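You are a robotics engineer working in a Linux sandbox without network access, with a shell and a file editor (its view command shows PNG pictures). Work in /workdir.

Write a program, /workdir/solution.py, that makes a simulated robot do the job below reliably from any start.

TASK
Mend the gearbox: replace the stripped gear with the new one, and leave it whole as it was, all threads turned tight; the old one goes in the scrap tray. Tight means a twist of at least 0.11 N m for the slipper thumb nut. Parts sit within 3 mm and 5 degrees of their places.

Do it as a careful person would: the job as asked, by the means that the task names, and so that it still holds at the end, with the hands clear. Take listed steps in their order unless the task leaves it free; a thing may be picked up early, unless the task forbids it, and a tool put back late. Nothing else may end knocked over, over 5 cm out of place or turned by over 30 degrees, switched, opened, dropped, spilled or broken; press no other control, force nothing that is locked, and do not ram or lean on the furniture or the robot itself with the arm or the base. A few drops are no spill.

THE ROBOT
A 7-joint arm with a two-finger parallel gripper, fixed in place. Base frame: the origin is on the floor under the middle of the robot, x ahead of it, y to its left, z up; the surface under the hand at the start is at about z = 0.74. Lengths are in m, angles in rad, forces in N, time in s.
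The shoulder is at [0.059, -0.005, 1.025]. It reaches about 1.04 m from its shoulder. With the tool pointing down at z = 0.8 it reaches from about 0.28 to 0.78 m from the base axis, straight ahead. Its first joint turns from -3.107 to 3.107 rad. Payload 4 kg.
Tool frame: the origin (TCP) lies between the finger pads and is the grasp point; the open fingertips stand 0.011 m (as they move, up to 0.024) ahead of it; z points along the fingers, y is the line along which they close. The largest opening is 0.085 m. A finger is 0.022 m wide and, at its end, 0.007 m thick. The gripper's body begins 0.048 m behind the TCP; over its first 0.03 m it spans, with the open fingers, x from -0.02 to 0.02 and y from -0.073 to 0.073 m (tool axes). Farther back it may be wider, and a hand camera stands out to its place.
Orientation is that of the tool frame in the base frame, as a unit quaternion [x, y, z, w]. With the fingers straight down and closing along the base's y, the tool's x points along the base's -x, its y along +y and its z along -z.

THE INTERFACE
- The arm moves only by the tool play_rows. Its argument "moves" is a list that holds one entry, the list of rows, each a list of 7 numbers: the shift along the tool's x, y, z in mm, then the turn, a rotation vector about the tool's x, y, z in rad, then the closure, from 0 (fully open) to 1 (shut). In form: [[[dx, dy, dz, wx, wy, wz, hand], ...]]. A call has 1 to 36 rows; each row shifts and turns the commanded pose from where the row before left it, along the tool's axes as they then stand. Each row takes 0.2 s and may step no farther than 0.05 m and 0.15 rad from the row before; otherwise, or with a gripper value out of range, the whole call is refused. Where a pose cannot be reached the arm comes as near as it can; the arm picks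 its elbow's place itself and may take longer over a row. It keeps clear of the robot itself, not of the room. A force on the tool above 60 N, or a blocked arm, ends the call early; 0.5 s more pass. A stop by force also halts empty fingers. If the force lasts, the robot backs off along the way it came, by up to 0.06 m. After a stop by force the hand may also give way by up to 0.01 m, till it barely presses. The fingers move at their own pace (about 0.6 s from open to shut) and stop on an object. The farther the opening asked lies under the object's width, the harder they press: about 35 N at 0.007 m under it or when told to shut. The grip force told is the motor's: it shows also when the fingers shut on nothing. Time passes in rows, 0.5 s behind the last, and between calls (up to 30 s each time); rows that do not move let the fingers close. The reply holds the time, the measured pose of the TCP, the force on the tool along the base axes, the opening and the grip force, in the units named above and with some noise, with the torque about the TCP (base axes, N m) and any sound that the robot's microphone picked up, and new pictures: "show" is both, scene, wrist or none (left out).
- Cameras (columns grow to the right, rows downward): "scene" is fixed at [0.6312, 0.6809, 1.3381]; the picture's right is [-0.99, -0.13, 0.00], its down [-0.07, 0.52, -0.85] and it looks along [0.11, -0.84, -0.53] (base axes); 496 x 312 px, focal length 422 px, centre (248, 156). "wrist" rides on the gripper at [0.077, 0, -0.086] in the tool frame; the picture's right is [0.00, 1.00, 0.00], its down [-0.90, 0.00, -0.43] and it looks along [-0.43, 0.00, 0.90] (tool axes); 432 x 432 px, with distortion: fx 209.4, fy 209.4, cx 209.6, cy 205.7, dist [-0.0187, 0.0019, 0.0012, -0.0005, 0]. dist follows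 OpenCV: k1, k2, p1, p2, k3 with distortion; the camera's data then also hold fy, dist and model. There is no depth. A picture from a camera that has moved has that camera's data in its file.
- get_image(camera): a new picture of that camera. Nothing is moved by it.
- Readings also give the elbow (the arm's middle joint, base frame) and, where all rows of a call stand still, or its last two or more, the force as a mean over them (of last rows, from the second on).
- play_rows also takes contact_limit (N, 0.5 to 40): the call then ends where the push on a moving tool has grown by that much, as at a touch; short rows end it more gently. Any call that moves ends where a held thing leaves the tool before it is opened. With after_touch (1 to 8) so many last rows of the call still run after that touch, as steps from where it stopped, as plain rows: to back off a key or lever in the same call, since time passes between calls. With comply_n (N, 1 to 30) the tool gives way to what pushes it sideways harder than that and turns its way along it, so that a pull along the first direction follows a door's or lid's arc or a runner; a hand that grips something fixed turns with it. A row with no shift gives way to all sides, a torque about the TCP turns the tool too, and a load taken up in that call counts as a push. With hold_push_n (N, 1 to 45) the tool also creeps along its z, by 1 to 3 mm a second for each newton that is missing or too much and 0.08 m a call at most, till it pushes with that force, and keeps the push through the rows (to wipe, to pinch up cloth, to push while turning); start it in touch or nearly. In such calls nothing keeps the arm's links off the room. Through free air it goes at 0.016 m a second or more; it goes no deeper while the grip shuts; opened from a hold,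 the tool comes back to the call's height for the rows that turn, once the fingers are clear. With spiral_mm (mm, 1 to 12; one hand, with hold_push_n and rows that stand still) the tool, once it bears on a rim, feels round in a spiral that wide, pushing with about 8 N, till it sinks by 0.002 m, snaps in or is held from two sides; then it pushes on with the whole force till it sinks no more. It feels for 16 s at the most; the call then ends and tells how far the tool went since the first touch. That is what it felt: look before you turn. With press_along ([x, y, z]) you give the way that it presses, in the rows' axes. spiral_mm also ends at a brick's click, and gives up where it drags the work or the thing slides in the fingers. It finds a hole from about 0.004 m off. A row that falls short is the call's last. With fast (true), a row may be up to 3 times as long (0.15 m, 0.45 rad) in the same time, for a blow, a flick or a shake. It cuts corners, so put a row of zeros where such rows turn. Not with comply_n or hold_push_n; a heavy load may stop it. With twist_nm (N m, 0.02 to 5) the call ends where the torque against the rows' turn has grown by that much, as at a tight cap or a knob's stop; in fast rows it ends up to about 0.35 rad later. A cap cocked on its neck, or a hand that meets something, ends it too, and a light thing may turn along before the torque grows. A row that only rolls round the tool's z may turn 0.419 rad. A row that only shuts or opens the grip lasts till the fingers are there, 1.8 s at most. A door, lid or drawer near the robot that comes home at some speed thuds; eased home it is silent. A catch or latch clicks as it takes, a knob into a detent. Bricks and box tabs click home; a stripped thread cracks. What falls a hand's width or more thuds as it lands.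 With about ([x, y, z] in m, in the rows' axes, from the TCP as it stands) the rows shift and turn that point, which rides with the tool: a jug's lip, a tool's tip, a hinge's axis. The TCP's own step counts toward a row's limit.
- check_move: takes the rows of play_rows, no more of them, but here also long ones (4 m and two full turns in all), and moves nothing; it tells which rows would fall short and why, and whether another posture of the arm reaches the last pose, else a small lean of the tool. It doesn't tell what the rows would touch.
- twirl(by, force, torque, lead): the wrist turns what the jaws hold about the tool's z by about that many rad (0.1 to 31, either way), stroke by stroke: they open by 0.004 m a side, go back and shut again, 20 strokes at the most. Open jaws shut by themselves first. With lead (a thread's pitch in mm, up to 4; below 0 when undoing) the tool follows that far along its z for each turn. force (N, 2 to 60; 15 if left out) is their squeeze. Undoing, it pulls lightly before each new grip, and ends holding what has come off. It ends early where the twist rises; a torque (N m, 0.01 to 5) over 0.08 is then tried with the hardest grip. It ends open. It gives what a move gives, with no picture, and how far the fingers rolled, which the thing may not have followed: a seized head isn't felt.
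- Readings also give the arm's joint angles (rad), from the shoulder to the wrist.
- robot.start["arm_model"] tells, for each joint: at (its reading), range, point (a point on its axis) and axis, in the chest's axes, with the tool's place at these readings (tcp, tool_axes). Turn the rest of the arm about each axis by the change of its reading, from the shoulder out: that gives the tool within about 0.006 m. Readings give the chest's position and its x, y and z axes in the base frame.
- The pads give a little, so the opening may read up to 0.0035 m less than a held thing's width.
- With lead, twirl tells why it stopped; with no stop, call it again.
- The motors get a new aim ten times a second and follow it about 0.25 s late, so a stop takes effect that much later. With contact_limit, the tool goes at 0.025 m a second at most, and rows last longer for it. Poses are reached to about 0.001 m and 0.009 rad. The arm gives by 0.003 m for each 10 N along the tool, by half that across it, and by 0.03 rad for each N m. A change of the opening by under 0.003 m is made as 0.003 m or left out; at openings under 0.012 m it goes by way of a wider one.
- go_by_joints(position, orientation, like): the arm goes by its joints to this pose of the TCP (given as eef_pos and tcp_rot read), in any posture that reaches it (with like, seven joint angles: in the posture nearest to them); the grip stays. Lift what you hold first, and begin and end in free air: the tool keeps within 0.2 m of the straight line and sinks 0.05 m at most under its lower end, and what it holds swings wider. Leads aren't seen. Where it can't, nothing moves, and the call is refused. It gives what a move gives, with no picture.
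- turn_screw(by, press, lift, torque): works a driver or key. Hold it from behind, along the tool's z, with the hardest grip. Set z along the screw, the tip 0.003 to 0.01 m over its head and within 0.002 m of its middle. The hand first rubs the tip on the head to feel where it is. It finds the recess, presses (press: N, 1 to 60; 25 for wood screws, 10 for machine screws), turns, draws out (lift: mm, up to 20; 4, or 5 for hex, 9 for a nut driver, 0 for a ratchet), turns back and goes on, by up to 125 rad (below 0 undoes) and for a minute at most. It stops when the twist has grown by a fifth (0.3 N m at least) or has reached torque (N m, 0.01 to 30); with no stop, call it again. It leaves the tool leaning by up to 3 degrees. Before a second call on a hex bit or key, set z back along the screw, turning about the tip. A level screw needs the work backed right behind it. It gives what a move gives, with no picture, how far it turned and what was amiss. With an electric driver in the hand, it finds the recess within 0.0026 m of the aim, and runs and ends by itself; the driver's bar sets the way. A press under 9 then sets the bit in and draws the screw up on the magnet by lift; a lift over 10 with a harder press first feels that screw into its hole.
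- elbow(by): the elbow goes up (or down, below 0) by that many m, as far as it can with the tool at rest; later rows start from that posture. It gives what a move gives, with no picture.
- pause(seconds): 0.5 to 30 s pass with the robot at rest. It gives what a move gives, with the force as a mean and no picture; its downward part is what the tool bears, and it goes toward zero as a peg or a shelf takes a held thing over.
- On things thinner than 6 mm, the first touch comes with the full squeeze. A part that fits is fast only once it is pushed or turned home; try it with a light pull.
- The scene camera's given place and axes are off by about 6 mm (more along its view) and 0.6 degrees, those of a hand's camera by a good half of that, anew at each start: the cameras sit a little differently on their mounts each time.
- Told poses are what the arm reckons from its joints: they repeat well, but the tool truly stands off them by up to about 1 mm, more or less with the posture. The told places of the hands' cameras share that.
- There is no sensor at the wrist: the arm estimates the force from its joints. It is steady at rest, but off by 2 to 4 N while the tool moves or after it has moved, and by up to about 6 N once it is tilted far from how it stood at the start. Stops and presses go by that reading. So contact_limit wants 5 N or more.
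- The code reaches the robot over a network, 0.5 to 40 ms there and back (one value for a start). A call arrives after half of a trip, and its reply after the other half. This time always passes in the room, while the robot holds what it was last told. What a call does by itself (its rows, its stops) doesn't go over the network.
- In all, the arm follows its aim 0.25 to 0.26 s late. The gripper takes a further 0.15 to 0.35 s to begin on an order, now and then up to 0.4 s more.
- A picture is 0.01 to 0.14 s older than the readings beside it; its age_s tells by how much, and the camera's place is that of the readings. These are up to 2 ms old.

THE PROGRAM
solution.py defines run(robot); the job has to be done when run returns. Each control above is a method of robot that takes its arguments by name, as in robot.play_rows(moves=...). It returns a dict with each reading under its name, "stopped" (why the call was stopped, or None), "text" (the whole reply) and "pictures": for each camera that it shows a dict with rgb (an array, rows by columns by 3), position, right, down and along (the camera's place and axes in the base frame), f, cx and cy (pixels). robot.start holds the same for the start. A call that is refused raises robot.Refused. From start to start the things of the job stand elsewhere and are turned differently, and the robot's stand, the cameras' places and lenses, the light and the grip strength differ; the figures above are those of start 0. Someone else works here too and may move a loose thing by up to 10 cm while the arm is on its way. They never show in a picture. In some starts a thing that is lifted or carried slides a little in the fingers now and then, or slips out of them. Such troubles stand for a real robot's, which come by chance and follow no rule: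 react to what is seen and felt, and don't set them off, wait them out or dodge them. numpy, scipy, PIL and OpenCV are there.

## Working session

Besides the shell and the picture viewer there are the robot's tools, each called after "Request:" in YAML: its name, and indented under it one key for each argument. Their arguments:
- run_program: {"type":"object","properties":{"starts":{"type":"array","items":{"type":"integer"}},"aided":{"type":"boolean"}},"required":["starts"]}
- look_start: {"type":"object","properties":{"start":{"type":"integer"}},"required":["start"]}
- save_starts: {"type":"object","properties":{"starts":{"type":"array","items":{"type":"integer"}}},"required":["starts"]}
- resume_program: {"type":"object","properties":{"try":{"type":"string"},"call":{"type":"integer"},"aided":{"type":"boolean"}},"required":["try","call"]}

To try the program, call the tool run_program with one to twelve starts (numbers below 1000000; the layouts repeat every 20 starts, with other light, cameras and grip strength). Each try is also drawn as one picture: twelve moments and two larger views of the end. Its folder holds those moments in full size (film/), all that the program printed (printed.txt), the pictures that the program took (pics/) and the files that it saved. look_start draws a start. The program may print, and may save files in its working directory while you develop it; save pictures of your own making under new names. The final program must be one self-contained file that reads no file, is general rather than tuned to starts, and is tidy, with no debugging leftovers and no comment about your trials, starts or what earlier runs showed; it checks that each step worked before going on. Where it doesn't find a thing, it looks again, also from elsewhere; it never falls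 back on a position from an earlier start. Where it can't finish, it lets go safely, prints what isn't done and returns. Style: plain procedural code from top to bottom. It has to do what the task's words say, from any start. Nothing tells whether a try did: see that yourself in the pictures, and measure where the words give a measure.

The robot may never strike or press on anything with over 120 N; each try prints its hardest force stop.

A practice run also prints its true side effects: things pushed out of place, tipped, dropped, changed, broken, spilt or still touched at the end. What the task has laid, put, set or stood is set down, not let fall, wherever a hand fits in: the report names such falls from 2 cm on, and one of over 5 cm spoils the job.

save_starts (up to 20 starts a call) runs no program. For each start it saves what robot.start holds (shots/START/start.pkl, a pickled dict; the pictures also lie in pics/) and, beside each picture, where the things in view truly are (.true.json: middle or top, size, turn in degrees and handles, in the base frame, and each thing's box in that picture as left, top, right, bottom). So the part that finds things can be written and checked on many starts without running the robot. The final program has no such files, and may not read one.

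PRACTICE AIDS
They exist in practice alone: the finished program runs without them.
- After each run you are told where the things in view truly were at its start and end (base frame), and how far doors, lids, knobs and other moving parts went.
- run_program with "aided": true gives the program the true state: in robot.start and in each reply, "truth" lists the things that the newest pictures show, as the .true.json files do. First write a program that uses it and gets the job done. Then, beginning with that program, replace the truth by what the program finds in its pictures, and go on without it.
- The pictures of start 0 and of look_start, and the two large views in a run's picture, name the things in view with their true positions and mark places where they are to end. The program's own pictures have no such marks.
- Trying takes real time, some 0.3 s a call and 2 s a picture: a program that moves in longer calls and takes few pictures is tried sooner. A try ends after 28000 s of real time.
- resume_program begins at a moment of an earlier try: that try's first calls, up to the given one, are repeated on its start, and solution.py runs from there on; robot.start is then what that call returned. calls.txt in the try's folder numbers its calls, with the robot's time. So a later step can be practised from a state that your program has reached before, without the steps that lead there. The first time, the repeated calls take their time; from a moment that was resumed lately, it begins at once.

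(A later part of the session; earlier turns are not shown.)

View /workdir/m1.png

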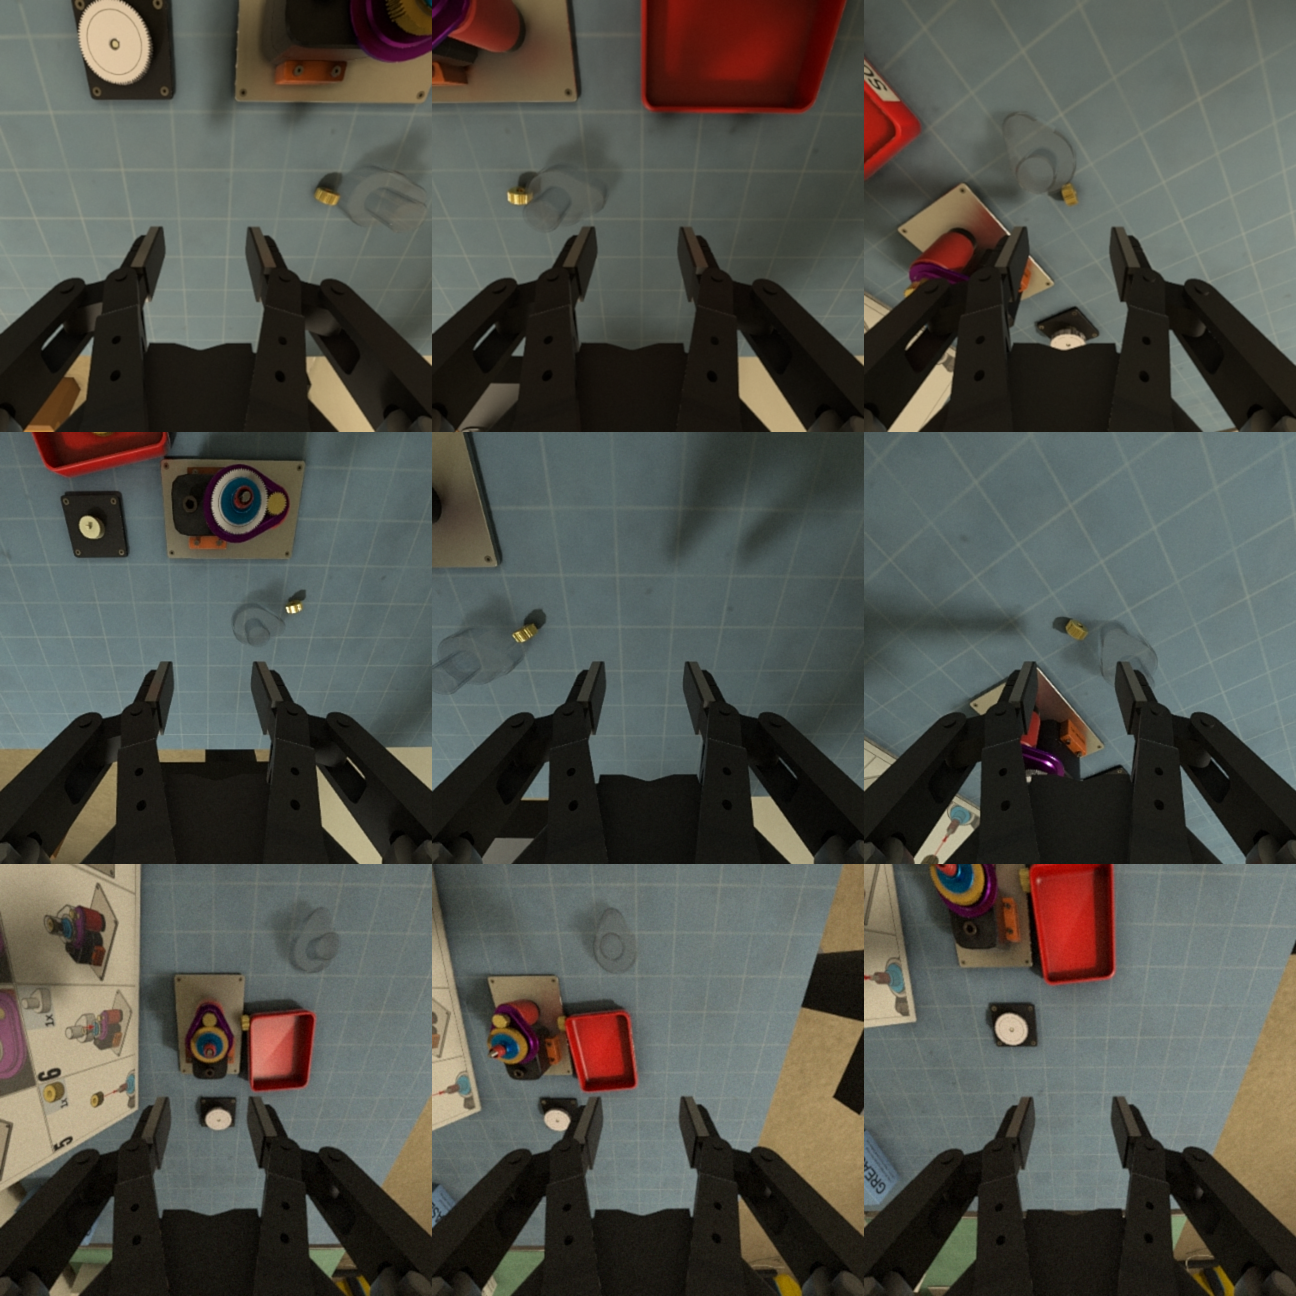

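```bash
cd /workdir; wc -l dev/main.py; sed -n 1,420p dev/main.py
```

```text
1011 dev/main.py
"""Mend the gearbox: swap the stripped gear for the new one and put the rest back.

Lengths are in m. Heights are above the table, places are (x, y) in the base frame.
"""
import cv2
import numpy as np
from scipy.ndimage import gaussian_filter1d, map_coordinates
from scipy.optimize import least_squares
from scipy.spatial.transform import Rotation

# seat: height of the part's foot on the gearbox; reach: TCP above its foot when held;
# width: what the jaws read on it; gape: opening to pass round it; shut: opening to hold it;
# radius, face: its outline from above and the height of that over its foot.
PARTS = {
    "cover": dict(seat=0.061, reach=0.060, width=0.026, gape=0.062, shut=0.0,
                  radius=0.043, face=0.055),
    "nut": dict(seat=0.102, reach=0.0255, width=0.020, gape=0.033, shut=0.0,
                radius=0.010, face=0.010),
    "spring": dict(seat=0.089, reach=0.027, width=0.012, gape=0.028, shut=0.007,
                   radius=0.006, face=0.012),
    "plate": dict(seat=0.078, reach=0.029, width=0.016, gape=0.044, shut=0.0,
                  radius=0.016, face=0.003),
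    "old gear": dict(seat=0.0715, reach=0.0215, width=0.043, gape=0.056, shut=0.0,
                     radius=0.022, face=0.0063),
    "new gear": dict(seat=0.0715, reach=0.0215, width=0.043, gape=0.056, shut=0.0,
                     radius=0.022, face=0.0063),
}
# Parts that can land off their foot. shape: cylinders (x, radius, bottom, top), the first of
# which the fingers then take; rests: how they can lie, as tilt and spin; tip: what rights them.
FALLS = {
    "cover": dict(shape=[(0, 0.012, 0.043, 0.054), (0, 0.012, 0.022, 0.043),
                         (0, 0.026, 0.001, 0.023), (0.017, 0.017, 0.001, 0.023),
                         (0.0335, 0.009, 0.001, 0.023)],
                  rests=[(2.0, spin) for spin in (-2.1, -1.03, 1.03, 2.1, np.pi)], tip=1.95),
    "nut": dict(shape=[(0, 0.010, 0, 0.010)], rests=[(np.pi / 2, 0)], tip=np.pi / 2),
    "spring": dict(shape=[(0, 0.006, 0, 0.013)], rests=[(np.pi / 2, 0)], tip=1.32),
    "plate": dict(shape=[(0, 0.016, 0, 0.003), (0, 0.008, 0.003, 0.011)], rests=[(np.pi, 0)],
                  tip=1.97),
}
# All that shows of the clear cover as it stands: its roof, the hole in that, and its cap.
COVER_ROOFS = [(0, 0.026, 0.023, 0.024), (0.017, 0.0175, 0.023, 0.024),
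               (0.0335, 0.009, 0.023, 0.024), (0, -0.012, 0.023, 0.024), (0, 0.012, 0.054, 0.055)]
# Bounds on (log R/G, log B/G, log brightness), each taken relative to the mat.
COLOURS = {
    "mat": ((-0.11, -0.17, -1.0), (0.12, 0.12, 0.45)),
    "purple": ((0.35, 0.1, -2.5), (9.0, 9.0, 0.3)),
    "tray": ((0.8, -0.7, -2.0), (9.0, 0.3, 0.5)),
    "nut": ((0.1, -1.3, -1.5), (0.5, -0.45, 1.0)),
    "spring": ((0.45, -0.5, -2.5), (9.0, 0.3, 0.6)),
    "plate": ((-9.0, -0.1, -2.5), (-0.6, 9.0, 0.3)),
    "underside": ((0.2, -0.8, -0.3), (0.5, -0.3, 0.6)),
    "old gear": ((0.2, -1.8, -1.5), (0.7, -0.65, 0.6)),
    "new gear": ((0.08, -0.35, 0.15), (0.35, 0.0, 9.0)),
}
# Weights on R, G, B that make each part brighter than what lies round it.
CONTRAST = {
    "nut": (0.5, 0.5, -1.0), "old gear": (0.5, 0.5, -1.0), "spring": (1.0, -0.5, -0.5),
    "plate": (-1.0, 0.0, 1.0), "new gear": (0.4, 0.3, 0.3), "hole": (0.0, -1.0, 0.0),
}
SHAFT_TOP = 0.110
NUT_TOP = 0.112
NUT_HOLE = 0.003
NUT_PITCH = 0.0008
NUT_TRAVEL = 0.0047
COVER_TOP = 0.1155
COVER_SHAPE = (0.0255, 0.0083, 0.0335, 0.0125)  # wide end, nose, their distance, chimney
PINION = dict(distance=0.028, radius=0.008, top=0.080)
PEG_HEIGHT = 0.018
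TRAY = dict(sides=(0.09, 0.12), floor=0.004, rim=0.028)
FINGERTIP = 0.024
FINGER_WIDTH = 0.022
FULL_OPENING = 0.085
CAMERA_AHEAD = 0.077
CARRY = 0.185
HOVER = 0.150
SURVEY = 0.360
CLEARANCE = 0.125
WRIST_RANGE = 2.65
FLAT_PITCH = 1.17
TOUCH_FORCE = 6
NUT_TORQUE = 0.22
COVER_PUSH = 29
TRIES = 8

CELL = 0.0015
GRID = np.dstack(np.meshgrid(np.arange(0.2, 1.0, CELL), np.arange(-0.55, 0.55, CELL),
                             indexing="ij"))
ROUND = np.linspace(0, 2 * np.pi, 48, endpoint=False)

arm = {}    # commanded pose and closure, and the latest reply
world = {}  # what has been measured so far


class Setback(Exception):
    """A step didn't work out."""


# ---------------------------------------------------------------- pictures

def unit(angle):
    return np.stack([np.cos(angle), np.sin(angle)], -1)


def at_height(xy, height):
    xy = np.asarray(xy, float)
    return np.concatenate([xy, np.full(xy.shape[:-1] + (1,), world["table"] + height)], -1)


def project(pic, points, mount=None):
    """Pixels of base-frame points; mount is the camera's shift and turn from its told pose."""
    if mount is None:
        mount = world["mount"] if pic["camera"] == "wrist" else np.zeros(6)
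    axes = Rotation.from_matrix(np.array([pic["right"], pic["down"], pic["along"]]).T)
    origin = pic["position"] + axes.apply(mount[:3])
    seen = (points - origin) @ (axes * Rotation.from_rotvec(mount[3:])).as_matrix()
    depth = np.maximum(seen[..., 2], 1e-6)
    x, y = np.clip(seen[..., 0] / depth, -2, 2), np.clip(seen[..., 1] / depth, -2, 2)
    k1, k2, p1, p2, k3 = pic.get("dist", np.zeros(5))
    r2 = x * x + y * y
    gain = 1 + r2 * (k1 + r2 * (k2 + r2 * k3))
    u = x * gain + 2 * p1 * x * y + p2 * (r2 + 2 * x * x)
    v = y * gain + 2 * p2 * x * y + p1 * (r2 + 2 * y * y)
    return np.stack([pic["cx"] + pic["f"] * u, pic["cy"] + pic.get("fy", pic["f"]) * v], -1)


def sample(pic, image, xy, height):
    """Values of a one-channel image at the given places."""
    uv = project(pic, at_height(xy, height))
    return map_coordinates(image, [uv[..., 1], uv[..., 0]], order=1, mode="nearest")


def plan(pic, image, height):
    """The image as a map on GRID at that height, NaN where the picture ends."""
    uv = project(pic, at_height(GRID, height)).astype(np.float32)
    return cv2.remap(image, uv, None, cv2.INTER_LINEAR, borderValue=(np.nan,) * 4)


def look(robot, camera="wrist"):
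    """A new picture, with its colours also given relative to the mat's."""
    pic = dict(robot.get_image(camera=camera)["pictures"][camera], camera=camera)
    pic["rgb"] = pic["rgb"].astype(np.float32)
    r, g, b = cv2.split(np.log(cv2.GaussianBlur(pic["rgb"], (0, 0), 0.7) + 6))
    tones = cv2.merge([r - g, b - g, (r + g + b) / 3])
    if camera not in world["mat"]:
        ahead = (np.abs(GRID - (0.55, 0.0)) < (0.2, 0.25)).all(-1)
        world["mat"][camera] = np.nanmedian(plan(pic, tones, 0)[ahead], axis=0)
    pic["tones"] = tones - world["mat"][camera]
    return pic


def coloured(tones, name):
    low, high = COLOURS[name]
    return ((tones > low) & (tones < high)).all(-1).astype(np.float32)


def contrast(pic, name):
    return pic["rgb"] @ np.float32(CONTRAST[name])


def share(pic, name, xy, radius, height):
    """How much of a circle round xy has the named colour."""
    return sample(pic, coloured(pic["tones"], name), xy + radius * unit(ROUND), height).mean()


def within(xy, radius):
    """Which cells of GRID lie that near xy."""
    return np.linalg.norm(GRID - xy, axis=-1) < radius


def disc(radius):
    side = 2 * int(radius / CELL) + 1
    return cv2.getStructuringElement(cv2.MORPH_ELLIPSE, (side, side))


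def patches(pic, name, sides, height, gaps=0.002):
    """Middles of the patches of that colour and about that size, those ringed by mat first."""
    mask = coloured(plan(pic, pic["tones"], height), name).astype(np.uint8)
    mask = cv2.morphologyEx(mask, cv2.MORPH_CLOSE, disc(gaps))
    found = []
    for outline in cv2.findContours(mask, cv2.RETR_EXTERNAL, cv2.CHAIN_APPROX_NONE)[0]:
        (column, row), size, _ = cv2.minAreaRect(outline)
        size = (np.sort(size) + 1) * CELL
        if (size > 0.55 * np.array(sides)).all() and (size < 1.3 * np.array(sides) + 0.01).all():
            xy = GRID[0, 0] + CELL * np.array([row, column])
            found.append((share(pic, "mat", xy, sides[1] + 0.012, 0), xy))
    return [xy for ringed, xy in sorted(found, key=lambda f: -f[0]) if ringed > 0.3]


def search_circles(pic, near, span, circles):
    """The centre near a place that best fits circles (contrast, radius, height), and the fit."""
    steps = np.arange(-span, span + 1e-6, 0.001)
    centres = near + np.dstack(np.meshgrid(steps, steps)).reshape(-1, 1, 2)
    fit = 0
    for name, radius, height in circles:
        inside, outside = (sample(pic, contrast(pic, name), centres + r * unit(ROUND[::2]), height)
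                           for r in (radius - 0.0015, radius + 0.0015))
        fit = fit + np.tanh((inside - outside) / 25).mean(1) / len(circles)
    return centres[np.argmax(fit), 0], fit.max()


def fit_circle(pic, centre, name, radius, height):
    """Refines a circle's centre on its edge; also gives its radius and the edge's scatter."""
    image = contrast(pic, name)
    radii = radius + np.linspace(-0.002, 0.002, 41)[:, None]
    terms = np.c_[unit(ROUND), np.ones(len(ROUND))]
    for _ in range(3):
        rays = sample(pic, image, centre + radii[..., None] * unit(ROUND), height)
        slope = -gaussian_filter1d(rays, 4, axis=0, order=1, mode="nearest")
        peak = np.clip(slope - 0.5 * slope.max(0), 0, None) ** 2 + 1e-12
        edge = (peak * radii).sum(0) / peak.sum(0)
        weight = trust = np.clip(slope.max(0) / (abs(np.median(slope.max(0))) + 1e-6), 0.01, 1)
        for _ in range(6):
            fit = np.linalg.lstsq(terms * weight[:, None], edge * weight, rcond=None)[0]
            weight = trust / np.hypot(1, (edge - terms @ fit) / 0.0002)
        centre = centre + fit[:2]
    return centre, fit[2], np.median(np.abs(edge - terms @ fit))


def nut_top(pic, near, span):
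    """The middle of the nut on the gearbox, or None if it isn't there."""
    circles = [("hole", NUT_HOLE, NUT_TOP), ("nut", PARTS["nut"]["radius"], NUT_TOP)]
    centre, fit = search_circles(pic, near, span, circles)
    if fit < 0.62:
        return None
    return np.mean([fit_circle(pic, centre, *circle)[0] for circle in circles], axis=0)


def pinion_heading(pic, shaft):
    """The direction from the shaft to the pinion."""
    places = shaft + PINION["distance"] * unit(ROUND)
    gold = contrast(pic, "nut")
    level = sample(pic, gold, places[:, None] + 0.005 * unit(ROUND), PINION["top"])
    rough = places[np.argmax(np.percentile(level, 25, axis=1))]
    circle = ("nut", PINION["radius"], PINION["top"])
    centre = fit_circle(pic, search_circles(pic, rough, 0.004, [circle])[0], *circle)[0]
    return np.arctan2(*(centre - shaft)[::-1])


def rough_gearbox(pic):
    """Where purple and gold meet in the midst of the mat, or None."""
    tones = plan(pic, pic["tones"], PARTS["old gear"]["seat"])
    near = disc(0.04) / disc(0.04).sum()
    ring = disc(0.1) - np.pad(disc(0.085), (len(disc(0.1)) - len(disc(0.085))) // 2)
    purple, gold = (cv2.filter2D(coloured(tones, c), -1, near) for c in ("purple", "nut"))
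    ringed = cv2.filter2D(coloured(tones, "mat"), -1, ring / ring.sum())
    score = np.minimum(purple, 0.03) * gold * ringed
    best = np.unravel_index(np.argmax(score), score.shape)
    return GRID[best] if score[best] > 6e-4 and ringed[best] > 0.3 else None


def seen_on_mat(pic, image):
    """The image where it shows the mat, or the clear cover before it; NaN elsewhere."""
    mat = cv2.morphologyEx(coloured(pic["tones"], "mat"), cv2.MORPH_CLOSE, np.ones((5, 5)))
    return np.where(cv2.erode(mat, np.ones((5, 5)), borderValue=0), image, np.nan)


def greyness(pic):
    """The clear cover turns the blue of the mat behind it a little greyer."""
    grey = cv2.GaussianBlur(pic["tones"] @ np.float32([1, -0.5, 0.07]), (0, 0), 0.8)
    return seen_on_mat(pic, cv2.morphologyEx(grey, cv2.MORPH_OPEN, np.ones((4, 4))))


def greyed_places(pic):
    """Where the cover may be."""
    grey = greyness(pic)
    places = GRID[::4, ::4].reshape(-1, 2)
    places = places[np.linalg.norm(places - pic["position"][:2], axis=1) < 0.25]
    inside, outside = (sample(pic, grey, places[:, None] + radius * unit(ROUND[::2]), 0.015)
                       for radius in (0.02, 0.045))
    fit = np.nan_to_num(np.tanh((inside - outside) / 0.025)).mean(1)
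    return [places[np.argmax(fit)]] if fit.max() > 0.62 else []


def cover_pose(pic, near):
    """The cover's chimney and its nose's heading, from its thin dark outlines, and the fit."""
    shade = cv2.morphologyEx(pic["tones"][..., 2], cv2.MORPH_OPEN, np.ones((5, 5)))
    lines = cv2.morphologyEx(shade, cv2.MORPH_BLACKHAT,
                             cv2.getStructuringElement(cv2.MORPH_ELLIPSE, (7, 7)))
    lines = np.nan_to_num(seen_on_mat(pic, np.minimum(lines, 0.08)))
    wide, narrow, apart, chimney = COVER_SHAPE
    bend = np.arccos((wide - narrow) / apart)
    tip = (apart, 0) + narrow * unit(np.linspace(0, bend, 7))
    back = wide * unit(np.linspace(bend, np.pi, 30))
    half = np.r_[tip, np.linspace(tip[-1], back[0], 18)[1:-1], back]
    wall = np.r_[half, half * (1, -1)]
    pose = np.r_[near, np.pi]
    for span, turn, count in ((0.022, np.pi, 33), (0.004, 0.2, 17), (0.0008, 0.04, 9)):
        steps = np.linspace(-1, 1, count)
        places = pose[:2] + span * np.dstack(np.meshgrid(steps, steps)).reshape(-1, 1, 2)
        headings = pose[2] + turn * steps
        fit = sample(pic, lines, places + chimney * unit(ROUND), 0.045).mean(1) + [
            2 * sample(pic, lines, places + wall @ unit(heading + np.array([0, np.pi / 2])),
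                       0.02).mean(1) for heading in headings]
        row, column = np.unravel_index(np.argmax(fit), fit.shape)
        pose = np.r_[places[column, 0], headings[row]]
    return pose, fit.max()


def rims(shape, tilt, spin=np.pi):
    """Points round the ends of each of a shape's cylinders as it rests, the first over (0, 0)."""
    points = np.array([[(x + radius * np.cos(angle), radius * np.sin(angle), z)
                        for z in ends for angle in ROUND[::2]] for x, radius, *ends in shape])
    points = points @ Rotation.from_euler("zy", [spin, tilt]).as_matrix().T
    return points - (*points[0, :, :2].mean(0), min(points[..., 2].min(), 0))


def resting_pose(pics, name, near):
    """The place, tilt and heading that best fit a part's silhouettes in several pictures."""
    cell, level, half = PARTS[name]["radius"] / 20, PARTS[name]["face"] / 2, 44
    steps = cell * np.arange(-half - 20, half + 21)
    maps = []
    for pic in pics:
        tint = (greyness(pic) / 0.016 if name == "cover"
                else np.linalg.norm(pic["tones"][..., :2], axis=-1) / 0.22)
        tint = sample(pic, tint, near + np.dstack(np.meshgrid(steps, steps)), level)
        maps.append(np.nan_to_num(np.tanh(1.5 * (tint - np.nanmedian(tint) - 1))))
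    poses = []
    for tilt, spin in [(0, 0)] + FALLS[name]["rests"]:
        roofs_only = name == "cover" and not tilt
        shape = COVER_ROOFS if roofs_only else FALLS[name]["shape"]
        resting = rims(shape, tilt, spin)
        for heading in ROUND:
            points = resting @ Rotation.from_euler("z", heading).as_matrix().T
            fit = -0.06 if roofs_only else 0
            for pic, seen in zip(pics, maps):
                eye = pic["position"] - at_height(near, 0)
                rays = (points - eye) * (level - eye[2]) / (points[..., 2:] - eye[2])
                shadow = np.zeros((2 * half + 1,) * 2, np.float32)
                outlines = np.int32(16 * ((eye + rays)[..., :2] / cell + half))
                for outline, (_, radius, *_) in zip(outlines, shape):
                    cv2.fillConvexPoly(shadow, cv2.convexHull(outline), int(radius > 0), shift=4)
                edge = shadow - cv2.GaussianBlur(shadow, (0, 0), 4)
                fit += cv2.matchTemplate(seen, edge / np.abs(edge).sum(), cv2.TM_CCORR) / len(pics)
            _, best, _, place = cv2.minMaxLoc(fit)
            poses.append(dict(xy=near + steps[np.add(place, half)], foot=0.0, tilt=tilt,
                              heading=heading, fit=best))
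    return max(poses, key=lambda pose: pose["fit"])


# ---------------------------------------------------------------- moving

def note(reply):
    arm["reply"] = reply
    return reply


def tcp_place():
    return np.array(arm["reply"]["eef_pos"][:2])


def tcp_height():
    return arm["reply"]["eef_pos"][2] - world["table"]


def orientation(position, yaw, pitch=0.0):
    """Fingers down or pitched camera side up, leaning outward as far as the reach demands."""
    offset = position - arm["shoulder"]
    out = offset[:2] / np.linalg.norm(offset[:2])
    for lean in np.arange(0, 0.6, 0.005):
        wrist = offset - arm["hand"] * np.r_[np.sin(lean) * out, -np.cos(lean)]
        if np.linalg.norm(wrist) < arm["length"] - 0.012:
            break
    tilt = Rotation.from_rotvec(lean * np.array([out[1], -out[0], 0]))
    return tilt * Rotation.from_euler("yz", [np.pi + pitch, yaw])


def nearest_yaw(xy, yaw):
    """That yaw, or the nearest to it that the wrist can take with the TCP over xy."""
    middle = np.arctan2(xy[1], xy[0]) + np.pi
    return middle + np.clip((yaw - middle + np.pi) % (2 * np.pi) - np.pi, -WRIST_RANGE, WRIST_RANGE)


def go_by_joints(robot, xy, height, yaw):
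    position = at_height(xy, height)
    bearing = np.arctan2(*(position - arm["shoulder"])[1::-1])
    note(robot.go_by_joints(position=position.tolist(),
                            orientation=orientation(position, yaw).as_quat().tolist(),
                            like=[bearing, 0.5, 0, 1.3, 0, 1.3, yaw - bearing - np.pi]))
    arm.update(position=position, yaw=yaw, pitch=0.0)


def holding():
    reply = arm["reply"]
    return reply["grasp_force"] > 3 and abs(reply["opening"] - arm["width"]) < 0.004


def check_hold():
    """Raises a Setback if the part that should be in the fingers isn't."""
    if arm["held"] and not holding():
        arm["held"] = None
        raise Setback("it isn't in the fingers")


def play(robot, rows, **options):
    """Plays rows of six numbers with the grip as it is, until one call is stopped."""
    rows = [[float(v) for v in row] + [arm["closure"]] for row in rows]
    for first in range(0, len(rows), 36):
        reply = note(robot.play_rows(moves=[rows[first:first + 36]], **options))
        if reply["stopped"]:
            break
    return reply


def carrying_height():
    """The TCP's height at which the fingers and what they hold pass over the gearbox."""
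    return max(NUT_TOP + 0.01 + arm["reach"], HOVER) if arm["held"] else HOVER


def regain_pose(robot):
    """After a call that chose its own path: straight up, then back to a known pose."""
    rise = max(carrying_height() - tcp_height(), 0)
    count = int(rise / 0.008) + 1
    shift = Rotation.from_quat(arm["reply"]["tcp_rot"]).inv().apply([0, 0, 1000 * rise / count])
    play(robot, [[*shift, 0, 0, 0]] * count)
    check_hold()
    go_by_joints(robot, tcp_place(), tcp_height(), arm["yaw"])
    check_hold()


def move(robot, xy, height, yaw=None, pitch=None, step=0.035, **options):
```

```bash
cd /workdir; sed -n 420,1020p dev/main.py
```

```text
def move(robot, xy, height, yaw=None, pitch=None, step=0.035, **options):
    """A straight move of the TCP that ends at rest; True unless a touch ended it."""
    if arm["position"] is None:
        regain_pose(robot)
    start, shift = arm["position"], at_height(xy, height) - arm["position"]
    turn = 0 if yaw is None else yaw - arm["yaw"]
    swing = 0 if pitch is None else pitch - arm["pitch"]
    count = int(np.linalg.norm(shift) / step + (abs(turn) + 2 * abs(swing)) / 0.12) + 1
    poses = [orientation(start + k * shift, arm["yaw"] + k * turn, arm["pitch"] + k * swing)
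             for k in np.linspace(0, 1, count + 1)]
    rows = [np.r_[a.inv().apply(1000 * shift / count), (a.inv() * b).as_rotvec()]
            for a, b in zip(poses, poses[1:])]
    reply = play(robot, rows + [np.zeros(6)] * 2, **options)
    arm.update(position=start + shift, yaw=arm["yaw"] + turn, pitch=arm["pitch"] + swing)
    touched = "on the row's line" in (reply["stopped"] or "")
    if touched:
        arm["position"] = start + shift * ((reply["eef_pos"] - start) @ shift / (shift @ shift))
    elif reply["stopped"] or "out of reach" in reply["text"]:
        arm["position"] = None
        check_hold()
        raise Setback(f"the move fell short ({reply['stopped'] or 'out of reach'})")
    check_hold()
    return not touched


def travel(robot, xy, height, yaw=None):
    """Up to the carrying height, across, and down again."""
    elbow_aside = abs(arm["reply"]["joint angles"][2]) > 1
    astray = arm["position"] is None or np.linalg.norm(arm["position"][:2] - tcp_place()) > 0.003
    if astray or arm["pitch"] or elbow_aside:
        regain_pose(robot)
    here = arm["position"][:2]
    if np.linalg.norm(xy - here) > 0.005:
        level = max(carrying_height(), height)
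        move(robot, here, level, step=0.01 if arm["held"] else 0.035)
        move(robot, xy, level, yaw, step=0.02 if arm["held"] else 0.035)
    move(robot, xy, height, yaw, step=0.02)


def lower(robot, xy, height):
    """Lowers the tool to a height unless it meets something; gives how far it stopped short."""
    for _ in range(3):
        before = tcp_height()
        arrived = move(robot, xy, height, step=0.004, contact_limit=8)
        if arrived or tcp_height() < height + 0.001 or before - tcp_height() < 0.002:
            break
    return tcp_height() - height


def touch_down(robot, xy, height):
    """Lowers the tool till it touches; gives how far above the expected height that was."""
    for _ in range(4):
        before = tcp_height()
        move(robot, xy, height - 0.012, step=0.002, contact_limit=TOUCH_FORCE)
        if tcp_height() < height + 0.002 or before - tcp_height() < 0.002:
            break
    return tcp_height() - height


def bear_down(robot, force, seconds, **options):
    """Pushes along the tool with that force; gives the reply's text."""
    reply = play(robot, [np.zeros(6)] * int(5 * seconds), hold_push_n=force, **options)
    arm["position"] = None
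    check_hold()
    return reply["text"]


def set_opening(robot, opening):
    arm["closure"] = float(np.clip(1 - opening / FULL_OPENING, 0, 1))
    play(robot, [np.zeros(6)])


def release(robot, opening):
    arm["held"] = None
    set_opening(robot, opening)


def camera_over(xy, yaw):
    """Where the TCP stands when the wrist camera is straight above xy."""
    return xy + CAMERA_AHEAD * unit(yaw)


# ---------------------------------------------------------------- finding things

def find_gearbox(robot):
    """The rough place of the gearbox's shaft, confirmed by the nut seen from above."""
    for view in ((0.5, 0.0), (0.55, -0.2), (0.55, 0.2), (0.4, -0.35), (0.4, 0.35)):
        go_by_joints(robot, view, SURVEY, np.pi / 2)
        for camera in ("wrist", "scene"):
            pic = look(robot, camera)
            rough = rough_gearbox(pic)
            if rough is not None:
                move(robot, rough - (0.05, 0), SURVEY)
                move(robot, rough, CARRY + 0.04)
                shaft = nut_top(look(robot), rough, 0.04)
                if shaft is not None:
                    return shaft
                move(robot, rough - (0.05, 0), SURVEY)
    raise Setback("the gearbox wasn't found")


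def calibrate(robot, rough):
    """Measures the shaft and the wrist camera's true mount by viewing the nut from all round."""
    views = [(np.pi / 2, True), (np.pi / 2, False), (0.4, False), (np.pi, False),
             (1.5 * np.pi, False), (1.5 * np.pi, True), (np.pi / 2, True), (np.pi / 2, False)]
    world["shaft"] = rough
    pics = []
    for yaw, plumb in views:
        if plumb:
            move(robot, camera_over(rough, yaw), CARRY, yaw)
        else:
            move(robot, rough, HOVER, yaw)
        pics.append(look(robot))
    for span in (0.02, 0.002):
        tops = [(pic, nut_top(pic, world["shaft"], span)) for pic in pics]
        seen = [(pic, project(pic, at_height(xy, NUT_TOP))) for pic, xy in tops if xy is not None]

        def errors(guess):
            top = at_height(guess[6:], NUT_TOP)
            misses = [(project(pic, top, guess[:6]) - pixel) / 0.2 for pic, pixel in seen]
            return np.r_[np.ravel(misses), guess[:6] / (0.003, 0.003, 0.006, 0.005, 0.005, 0.005)]

        fit = least_squares(errors, np.r_[world["mount"], world["shaft"]], x_scale=0.001,
                            loss="soft_l1")
        world.update(mount=fit.x[:6], shaft=fit.x[6:])
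    if len(seen) < 6 or np.median(np.abs(fit.fun)) > 2.5:
        raise Setback("the views of the nut don't agree")
    world["heading"] = np.angle(sum(np.exp(1j * pinion_heading(pic, world["shaft"]))
                                    for pic, (_, plumb) in zip(pics, views) if plumb))


def survey(robot):
    """Finds the gearbox, then feels the top of its cover for the table's true height."""
    shaft = find_gearbox(robot)
    for _ in range(3):
        calibrate(robot, shaft)
        shaft = world["shaft"]
        move(robot, shaft, HOVER)
        set_opening(robot, 0)
        error = touch_down(robot, shaft, COVER_TOP + FINGERTIP)
        move(robot, shaft, HOVER + error)
        set_opening(robot, FULL_OPENING)
        world["table"] += error
        if abs(error) < 0.003:
            world["mount"][:3] += error * np.array([0, 0.43, -0.9])
            # The fingers straddle the gearbox sideways, clear of the pinion.
            world["yaw"] = (world["heading"] - 1.0) % np.pi + 1.0
            return
    raise Setback("the gearbox's height stays uncertain")


def on_gearbox(robot, name):
    """Looks whether the part sits on the gearbox."""
    part, shaft = PARTS[name], world["shaft"]
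    travel(robot, shaft, HOVER, world["yaw"])
    set_opening(robot, max(part["gape"], 0.05))
    pic = look(robot)
    if name == "cover":
        motor = shaft + PINION["distance"] * unit(world["heading"])
        return share(pic, "purple", motor, 0.011, PINION["top"]) < 0.35
    return share(pic, name, shaft, 0.82 * part["radius"], part["seat"] + part["face"]) > 0.38


def sightings(pic, name):
    """Places where the picture seems to show the thing."""
    if name == "cover":
        return greyed_places(pic)
    if name == "tray":
        return patches(pic, name, TRAY["sides"], TRAY["rim"])
    colours = (name, "underside") if name == "plate" else (name,)
    return [xy for colour in colours
            for xy in patches(pic, colour, [2 * PARTS[name]["radius"]] * 2, PARTS[name]["face"])]


def sightings_near(pic, name, xy):
    return [seen for seen in sightings(pic, name) if np.linalg.norm(seen - xy) < 0.12]


def view_from(robot, place, xy, height, yaw):
    """A picture of xy with the TCP at that place, from higher up where the gearbox is near."""
    crowded = min(np.linalg.norm(p - world["shaft"]) for p in (place, xy)) < CLEARANCE
    travel(robot, place, CARRY if crowded else height, yaw)
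    pic = look(robot)
    for other, last in world["places"].items():
        world["places"][other] = (sightings_near(pic, other, last) + [last])[0]
    return pic


def how_it_lies(robot, name, xy):
    """Views a part from three sides to tell which way up it is; None if it is something else."""
    for _ in range(3):
        pics = [view_from(robot, xy + (0, aside), xy, 0.1, yaw)
                for aside, yaw in ((0.11, np.pi), (-0.11, np.pi), (0, 1.0))]
        pose = resting_pose(pics, name, xy)
        if pose["fit"] < 0.28:
            break
        if np.linalg.norm(pose["xy"] - xy) < 0.7 * PARTS[name]["radius"]:
            return pose
        xy = pose["xy"]
    return None


def inspect_cover(robot, xy):
    """Measures the cover from beyond its nose, where its walls show as sharp lines."""
    heading = world["heading"]
    for _ in range(5):
        pic = view_from(robot, xy, xy, 0.11, nearest_yaw(xy, heading + np.pi))
        seen = (sightings_near(pic, "cover", xy) + [xy])[0]
        if np.linalg.norm(seen - xy) > 0.03:
            xy = seen
            continue
        pose, fit = cover_pose(pic, xy)
        as_expected = np.linalg.norm(pose[:2] - xy) < 0.005 and np.cos(pose[2] - heading) > 0.98
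        if as_expected and fit > 0.06:
            return dict(xy=pose[:2], foot=0.0, tilt=0, heading=pose[2])
        found = how_it_lies(robot, "cover", seen)
        if not found or found["tilt"]:
            return found
        xy, heading = found["xy"], found["heading"]
    return None


def inspect(robot, name, xy):
    """Measures a thing from straight above; None if it isn't near xy."""
    if name == "cover":
        return inspect_cover(robot, xy)
    for _ in range(3):
        height = CARRY if name == "tray" else 0.085
        pic = view_from(robot, camera_over(xy, world["yaw"]), xy, height, world["yaw"])
        near = sightings_near(pic, name, xy)
        if not near:
            return None
        last, xy = xy, near[0]
        if np.linalg.norm(xy - last) < 0.008:
            break
    if name == "tray":
        return dict(xy=xy)
    # The apparent size tells whether the new gear is still up on its peg.
    part, fits = PARTS[name], []
    for foot in (0.0, PEG_HEIGHT) if name == "new gear" else (0.0,):
        circle = (name, part["radius"], foot + part["face"])
        centre, fit = search_circles(pic, xy, 0.005, [circle])
        centre, _, scatter = fit_circle(pic, centre, *circle)
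        fits.append((fit, scatter, dict(xy=centre, foot=foot, tilt=0, heading=world["heading"])))
    fit, scatter, found = max(fits, key=lambda entry: entry[0])
    if name in FALLS and (fit < 0.8 or scatter > 0.0002):
        return how_it_lies(robot, name, xy)
    return found if fit > 0.6 else None


def candidates(robot, name):
    """Yields places worth a close look: where the thing last was, then what wider views show."""
    if name in world["places"]:
        yield world["places"][name]
    shifts = ((0, 0), (-0.16, 0), (-0.1, 0.16), (-0.1, -0.16), (-0.28, 0.12), (-0.28, -0.12))
    for height, yaw in ((CARRY + 0.04, world["yaw"]), (HOVER, 1.5 * np.pi)):
        for view in world["shaft"] + shifts:
            travel(robot, view * max(1, 0.36 / np.linalg.norm(view)), height, yaw)
            pics = [look(robot)] if name == "cover" else [look(robot), look(robot, "scene")]
            for xy in [xy for pic in pics for xy in sightings(pic, name)[:2]]:
                if 0.3 < np.linalg.norm(xy) < 0.9:
                    yield xy


def locate(robot, name):
    for xy in candidates(robot, name):
        found = inspect(robot, name, xy)
        if found:
            world["places"][name] = found["xy"]
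            return found
    raise Setback(f"the {name} wasn't found")


def in_tray(robot, name):
    """Looks whether the part lies in the tray."""
    inside = within(locate(robot, "tray")["xy"], TRAY["sides"][1] / 2)
    pic = look(robot)
    seen = coloured(plan(pic, pic["tones"], TRAY["floor"] + PARTS[name]["face"]), name)
    return seen[inside].sum() * CELL ** 2 > 0.5 * np.pi * PARTS[name]["radius"] ** 2


def room_on_mat(robot, name):
    """For each cell of GRID, how far a new picture shows the mat round it free for the part."""
    pic = look(robot)
    bare = coloured(plan(pic, pic["tones"], 0), "mat").astype(np.uint8)
    bare = cv2.morphologyEx(bare, cv2.MORPH_CLOSE, disc(0.003))
    if name in world["places"]:
        bare[within(world["places"][name], PARTS[name]["radius"] + 0.003)] = 1
    for other, xy in world["places"].items():
        if other != name and other in PARTS:
            bare[within(xy, PARTS[other]["radius"] + 0.015)] = 0
    return cv2.distanceTransform(bare, cv2.DIST_L2, 5) * CELL


def free_spot(robot, name):
    """Bare mat between the robot and the gearbox, with room for the part and the fingers."""
    shaft = world["shaft"]
    allowed = within(0, np.linalg.norm(shaft) - 0.09) & ~within(0, 0.36)
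    allowed &= ~within(shaft, CLEARANCE + 0.01)
    for view in (shaft, 0.7 * shaft, 0.7 * shaft + (0, 0.15), 0.7 * shaft - (0, 0.15)):
        travel(robot, view, carrying_height())
        spots = GRID[allowed & (room_on_mat(robot, name) > PARTS[name]["radius"] + 0.03)]
        if len(spots):
            return spots[np.argmin(np.linalg.norm(spots - shaft, axis=1))]
    raise Setback("there is no free spot on the mat")


def free_lane(robot, name, xy):
    """A spot near xy, and a yaw at which the hand can lie almost flat over bare mat there."""
    for aside in (0.1, -0.1, 0.25, -0.25):
        travel(robot, np.array([0.42, aside]), CARRY + 0.1, np.pi)
        room, side = room_on_mat(robot, name), np.sign(aside)
        lane = np.min([np.roll(room, -int(side * along / CELL), axis=1)
                       for along in np.arange(-0.1, 0.31, 0.02)], axis=0)
        allowed = within((0, -0.3 * side), 0.68) & ~within(0, 0.36) & (GRID[..., 0] > 0.3)
        spots = GRID[allowed & (lane > 0.07)]
        if len(spots):
            return spots[np.argmin(np.linalg.norm(spots - xy, axis=1))], np.pi - side * np.pi / 2
    raise Setback("there is no room to right it")


def roomiest_yaw(name, xy, height, wanted, turns=ROUND, room=None):
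    """The wanted yaw, turned as little as keeps the hand clear and the fingertips over bare mat."""
    shaft, toward = world["shaft"], unit(world["heading"])
    things = [(shaft, 0.015, COVER_TOP), (shaft, 0.03, 0.085),
              (shaft + 0.028 * toward, 0.016, 0.085), (shaft - 0.028 * toward, 0.025, 0.07)]
    for other, place in world["places"].items():
        if other == "tray":
            things.append((place, 0.06, TRAY["rim"]))
        elif other != name:
            things.append((place, PARTS[other]["radius"], max(PARTS[other]["face"], 0.012)))
    # The hand as upright cylinders: tool x, tool y, radius, and lower end relative to the TCP.
    finger = PARTS[name]["gape"] / 2 + 0.004
    hand = [(x, side * y, radius, low) for side in (1, -1) for x, y, radius, low in (
        (0, finger, 0.012, -FINGERTIP), (0, 0.04, 0.02, 0.015), (0, 0.05, 0.03, 0.048),
        (0.04, 0, 0.03, 0.07), (CAMERA_AHEAD, 0.025, 0.025, 0.07))]

    def merit(yaw):
        blocked = sum(abs(np.sin(yaw - other)) < 0.6 for other in world["blocked"])
        gaps = [np.linalg.norm(xy - x * unit(yaw) + y * unit(yaw + np.pi / 2) - place) - r - radius
                for x, y, r, low in hand for place, radius, top in things
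                if top + 0.005 > height + low]
        value = min(gaps + [0.008]) + 0.001 * np.cos(yaw - wanted) - 0.01 * blocked
        if room is not None:
            tips = np.array([xy + x * unit(yaw) + y * unit(yaw + np.pi / 2)
                             for x in (-0.01, 0, 0.01) for y in (finger, -finger)])
            value += 2 * np.minimum(map_coordinates(room, ((tips - GRID[0, 0]) / CELL).T, order=1),
                                    0.006).mean()
        return value

    yaws = nearest_yaw(xy, wanted + turns)
    return max(yaws[np.cos(yaws - wanted - turns) > 0.999], key=merit)


# ---------------------------------------------------------------- handling the parts

def reach_down(robot, name, xy, height, slack=0.003):
    """Lowers the open fingers round a part."""
    set_opening(robot, PARTS[name]["gape"])
    if lower(robot, xy, height) > slack:
        world["blocked"].append(arm["yaw"])
        raise Setback("the fingers can't get round it")


def grip(robot, name, xy, foot=0.0, heading=0.0, width=None):
    """Shuts on a part, and notes how it sits along and about the tool's axes."""
    set_opening(robot, PARTS[name]["shut"])
    arm.update(held=name, width=width or PARTS[name]["width"], reach=tcp_height() - foot,
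               ahead=(xy - tcp_place()) @ unit(arm["yaw"]), turn=heading - arm["yaw"])
    if not holding():
        release(robot, PARTS[name]["gape"])
        raise Setback("the fingers didn't get hold of it")


def twirl(robot, sense, **options):
    """Turns the nut some two turns; gives the angle turned and the reply's text."""
    reply = note(robot.twirl(by=13 * sense, lead=1000 * NUT_PITCH * sense, force=30, **options))
    arm.update(position=None, held=None,
               closure=float(np.clip(1 - reply["opening"] / FULL_OPENING, 0, 1)))
    if reply["opening"] < PARTS["nut"]["width"] - 0.004:
        raise Setback("it isn't between the fingers")
    return abs(reply["fingers rolled"]), reply["text"]


def reach_for_nut(robot, raised):
    """Centres the open fingers on the nut, which stands that much above its seat."""
    nut = PARTS["nut"]
    travel(robot, world["shaft"], HOVER, world["yaw"])
    reach_down(robot, "nut", world["shaft"], nut["seat"] + nut["reach"] + raised)


def undo_nut(robot):
    turned = 0
    for _ in range(6):
        reach_for_nut(robot, min(turned * NUT_PITCH / (2 * np.pi), NUT_TRAVEL))
        angle, text = twirl(robot, -1)
        turned += angle
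        if "come off" in text:
            arm.update(held="nut", width=PARTS["nut"]["width"], reach=PARTS["nut"]["reach"],
                       ahead=0.0, turn=0.0, closure=1.0)
            return check_hold()
    raise Setback("it doesn't come off its thread")


def tighten_nut(robot):
    """Runs the nut down until a fresh grip meets the full torque almost at once."""
    turned = 0
    for _ in range(8):
        angle, text = twirl(robot, 1, torque=NUT_TORQUE)
        turned += angle
        raised = NUT_TRAVEL - turned * NUT_PITCH / (2 * np.pi)
        if "rose to the torque" in text and angle < 1.5 and raised < 0.0015:
            return
        reach_for_nut(robot, max(raised, 0))
    raise Setback("it doesn't come tight")


def take_off(robot, name):
    part, shaft = PARTS[name], world["shaft"]
    if name == "nut":
        undo_nut(robot)
    else:
        reach_down(robot, name, shaft, part["seat"] + part["reach"])
        grip(robot, name, shaft, part["seat"], world["heading"])
    move(robot, shaft, carrying_height(), step=0.008)


def approach(robot, name, xy, height, wanted, turns):
    """Brings the open fingers down round a part that lies on the mat."""
    crowded = np.linalg.norm(xy - world["shaft"]) < CLEARANCE
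    room = room_on_mat(robot, name) if height < FINGERTIP + 0.008 else None
    travel(robot, xy, HOVER if crowded else height + max(0.04, PARTS[name]["face"]),
           roomiest_yaw(name, xy, height, wanted, turns, room))
    reach_down(robot, name, xy, height, slack=0.007)


def pad_height(pitch):
    """The TCP's height at which the pads' lowest corners just clear the mat."""
    return FINGERTIP * np.cos(pitch) + FINGER_WIDTH / 2 * abs(np.sin(pitch))


def tip_over(robot, name, xy, tilt, yaw):
    """Grips a part with the hand leaning one way and sets it down with it flat the other way."""
    shape, tip = FALLS[name]["shape"], FALLS[name]["tip"]
    pitch, swing = FLAT_PITCH - tip, PARTS[name]["face"] + 0.045
    before, after = (rims(shape, angle)[0, :, 2].mean() for angle in (tilt, tilt - tip))
    offset = np.array([-0.008, pad_height(pitch) - before])
    place = xy + offset[0] * unit(yaw)
    move(robot, tcp_place(), swing, step=0.01)
    move(robot, place, swing, yaw, pitch)
    reach_down(robot, name, place, pad_height(pitch))
    grip(robot, name, xy, width=2 * shape[0][1])
    move(robot, place, swing, step=0.008)
    offset = offset @ unit(np.array([0, np.pi / 2]) - tip)
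    place = xy + offset[0] * unit(yaw)
    move(robot, place, swing, pitch=FLAT_PITCH)
    lower(robot, place, max(after + offset[1], pad_height(FLAT_PITCH)) + 0.001)
    release(robot, PARTS[name]["gape"])
    move(robot, place, swing, step=0.01)


def stand_up(robot, name, xy, tilt, heading):
    """Carries a fallen part as it lies to a free lane, and tips it back onto its foot there."""
    spot, yaw = free_lane(robot, name, xy)
    turns = ROUND if tilt == np.pi else np.array([0, np.pi])
    approach(robot, name, xy, FINGERTIP, heading + np.pi, turns)
    grip(robot, name, xy, 0.0, heading, 2 * FALLS[name]["shape"][0][1])
    across = yaw if tilt == np.pi else nearest_yaw(spot, yaw + np.pi - arm["turn"])
    set_down(robot, name, spot, 0, PARTS[name]["gape"], across)
    world["upside down"] = False
    while tilt > 1.2:
        tip_over(robot, name, spot, tilt, yaw)
        tilt -= FALLS[name]["tip"]


def pick_up(robot, name):
    found = locate(robot, name)
    if found["tilt"] or world["upside down"]:
        stand_up(robot, name, found["xy"], found["tilt"] or np.pi, found["heading"])
        found = locate(robot, name)
        if found["tilt"]:
            raise Setback("it has fallen over again")
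    turns = ROUND
    if name == "cover":  # The wrist must be able to bring it to the gearbox's heading.
        yaws = world["yaw"] + turns
        turns = turns[np.cos(nearest_yaw(world["shaft"], yaws) - yaws) > 0.9999]
    approach(robot, name, found["xy"], found["foot"] + PARTS[name]["reach"],
             world["yaw"] + found["heading"] - world["heading"], turns)
    grip(robot, name, found["xy"], found["foot"], found["heading"])


def set_down(robot, name, xy, floor, opening, yaw=None):
    height = floor + arm["reach"]
    travel(robot, xy, height + 0.02, yaw or roomiest_yaw(name, xy, height, world["yaw"]))
    if touch_down(robot, xy, height) > 0.01:
        world["blocked"].append(arm["yaw"])
        raise Setback("something is in the way")
    release(robot, opening)
    world["places"][name] = xy
    move(robot, xy, height + 0.04, step=0.01)


def park(robot, name):
    set_down(robot, name, free_spot(robot, name), 0, PARTS[name]["gape"])


def scrap(robot, name):
    set_down(robot, name, locate(robot, "tray")["xy"], TRAY["floor"], PARTS[name]["width"] + 0.007)
    if not in_tray(robot, name):
        raise Setback("it isn't in the tray")


def put_on(robot, name):
    part = PARTS[name]
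    yaw = world["yaw"]
    if name == "cover":
        yaw = nearest_yaw(world["shaft"], world["heading"] - arm["turn"])
    aim = world["shaft"] - arm["ahead"] * unit(yaw)
    travel(robot, aim, NUT_TOP + arm["reach"] + 0.006, yaw)
    home = part["seat"] + arm["reach"] + {"nut": NUT_TRAVEL, "cover": 0.0015}.get(name, 0)
    touch_down(robot, aim + 0.5 * (aim - tcp_place()), home)
    if name == "nut":
        bear_down(robot, TOUCH_FORCE, 2)
    if tcp_height() > home + 0.0015:
        bear_down(robot, 8, 1, spiral_mm=4)
    if name == "nut" and tcp_height() < home - 0.004:
        world["upside down"] = True
        raise Setback("it slides over the thread, so it is upside down")
    if not -0.006 < tcp_height() - home < 0.0015:
        raise Setback("it doesn't go down to its seat")
    if name == "nut":
        tighten_nut(robot)
    elif name == "cover" and "snap" not in bear_down(robot, COVER_PUSH, 3):
        raise Setback("it doesn't snap on")
    release(robot, part["gape"])
    world["places"].pop(name, None)
    if not on_gearbox(robot, name):
        raise Setback("it isn't on the gearbox")


def handle(robot, name, step):
    """Takes the part from wherever it is and does the step with it, again after a setback."""
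    world.update({"blocked": [], "upside down": False})
    for _ in range(TRIES):
        try:
            if arm["held"]:
                park(robot, name)
            if on_gearbox(robot, name):
                take_off(robot, name)
            elif step is scrap and in_tray(robot, name):
                return
            else:
                pick_up(robot, name)
            step(robot, name)
            return
        except Setback as setback:
            print(f"{name}: {setback}")
    raise Setback(f"no success with the {name} in {TRIES} tries")


def withdraw(robot):
    """Sets down what is still held and takes the hand away."""
    try:
        if arm["held"]:
            park(robot, arm["held"])
        travel(robot, 0.45 * tcp_place() / np.linalg.norm(tcp_place()), CARRY + 0.04)
    except (Setback, robot.Refused) as setback:
        print(f"The hand isn't clear: {setback}")


def run(robot):
    joints = np.array(robot.start["arm_model"]["point"])
    shoulder, elbow, wrist = joints[1], joints[3], joints[5]
    arm.update(reply=robot.start, closure=0.0, held=None, position=None, yaw=np.pi / 2,
               shoulder=np.array([*joints[0, :2], shoulder[2]]) + robot.start["chest position"],
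               length=np.linalg.norm(elbow - shoulder) + np.linalg.norm(wrist - elbow),
               hand=np.linalg.norm(robot.start["arm_model"]["tcp"] - wrist))
    world.update(table=0.74, mount=np.zeros(6), mat={}, places={})
    steps = [(name, park) for name in ("cover", "nut", "spring", "plate")]
    steps += [("old gear", scrap)]
    steps += [(name, put_on) for name in ("new gear", "plate", "spring", "nut", "cover")]
    try:
        survey(robot)
        locate(robot, "tray")
        while steps:
            handle(robot, *steps[0])
            steps.pop(0)
        print("The gearbox is mended.")
    except (Setback, robot.Refused) as setback:
        print(f"Stopped: {setback}. Not done: "
              + ", ".join(f"{step.__name__.replace('_', ' ')} the {name}" for name, step in steps))
    withdraw(robot)
```

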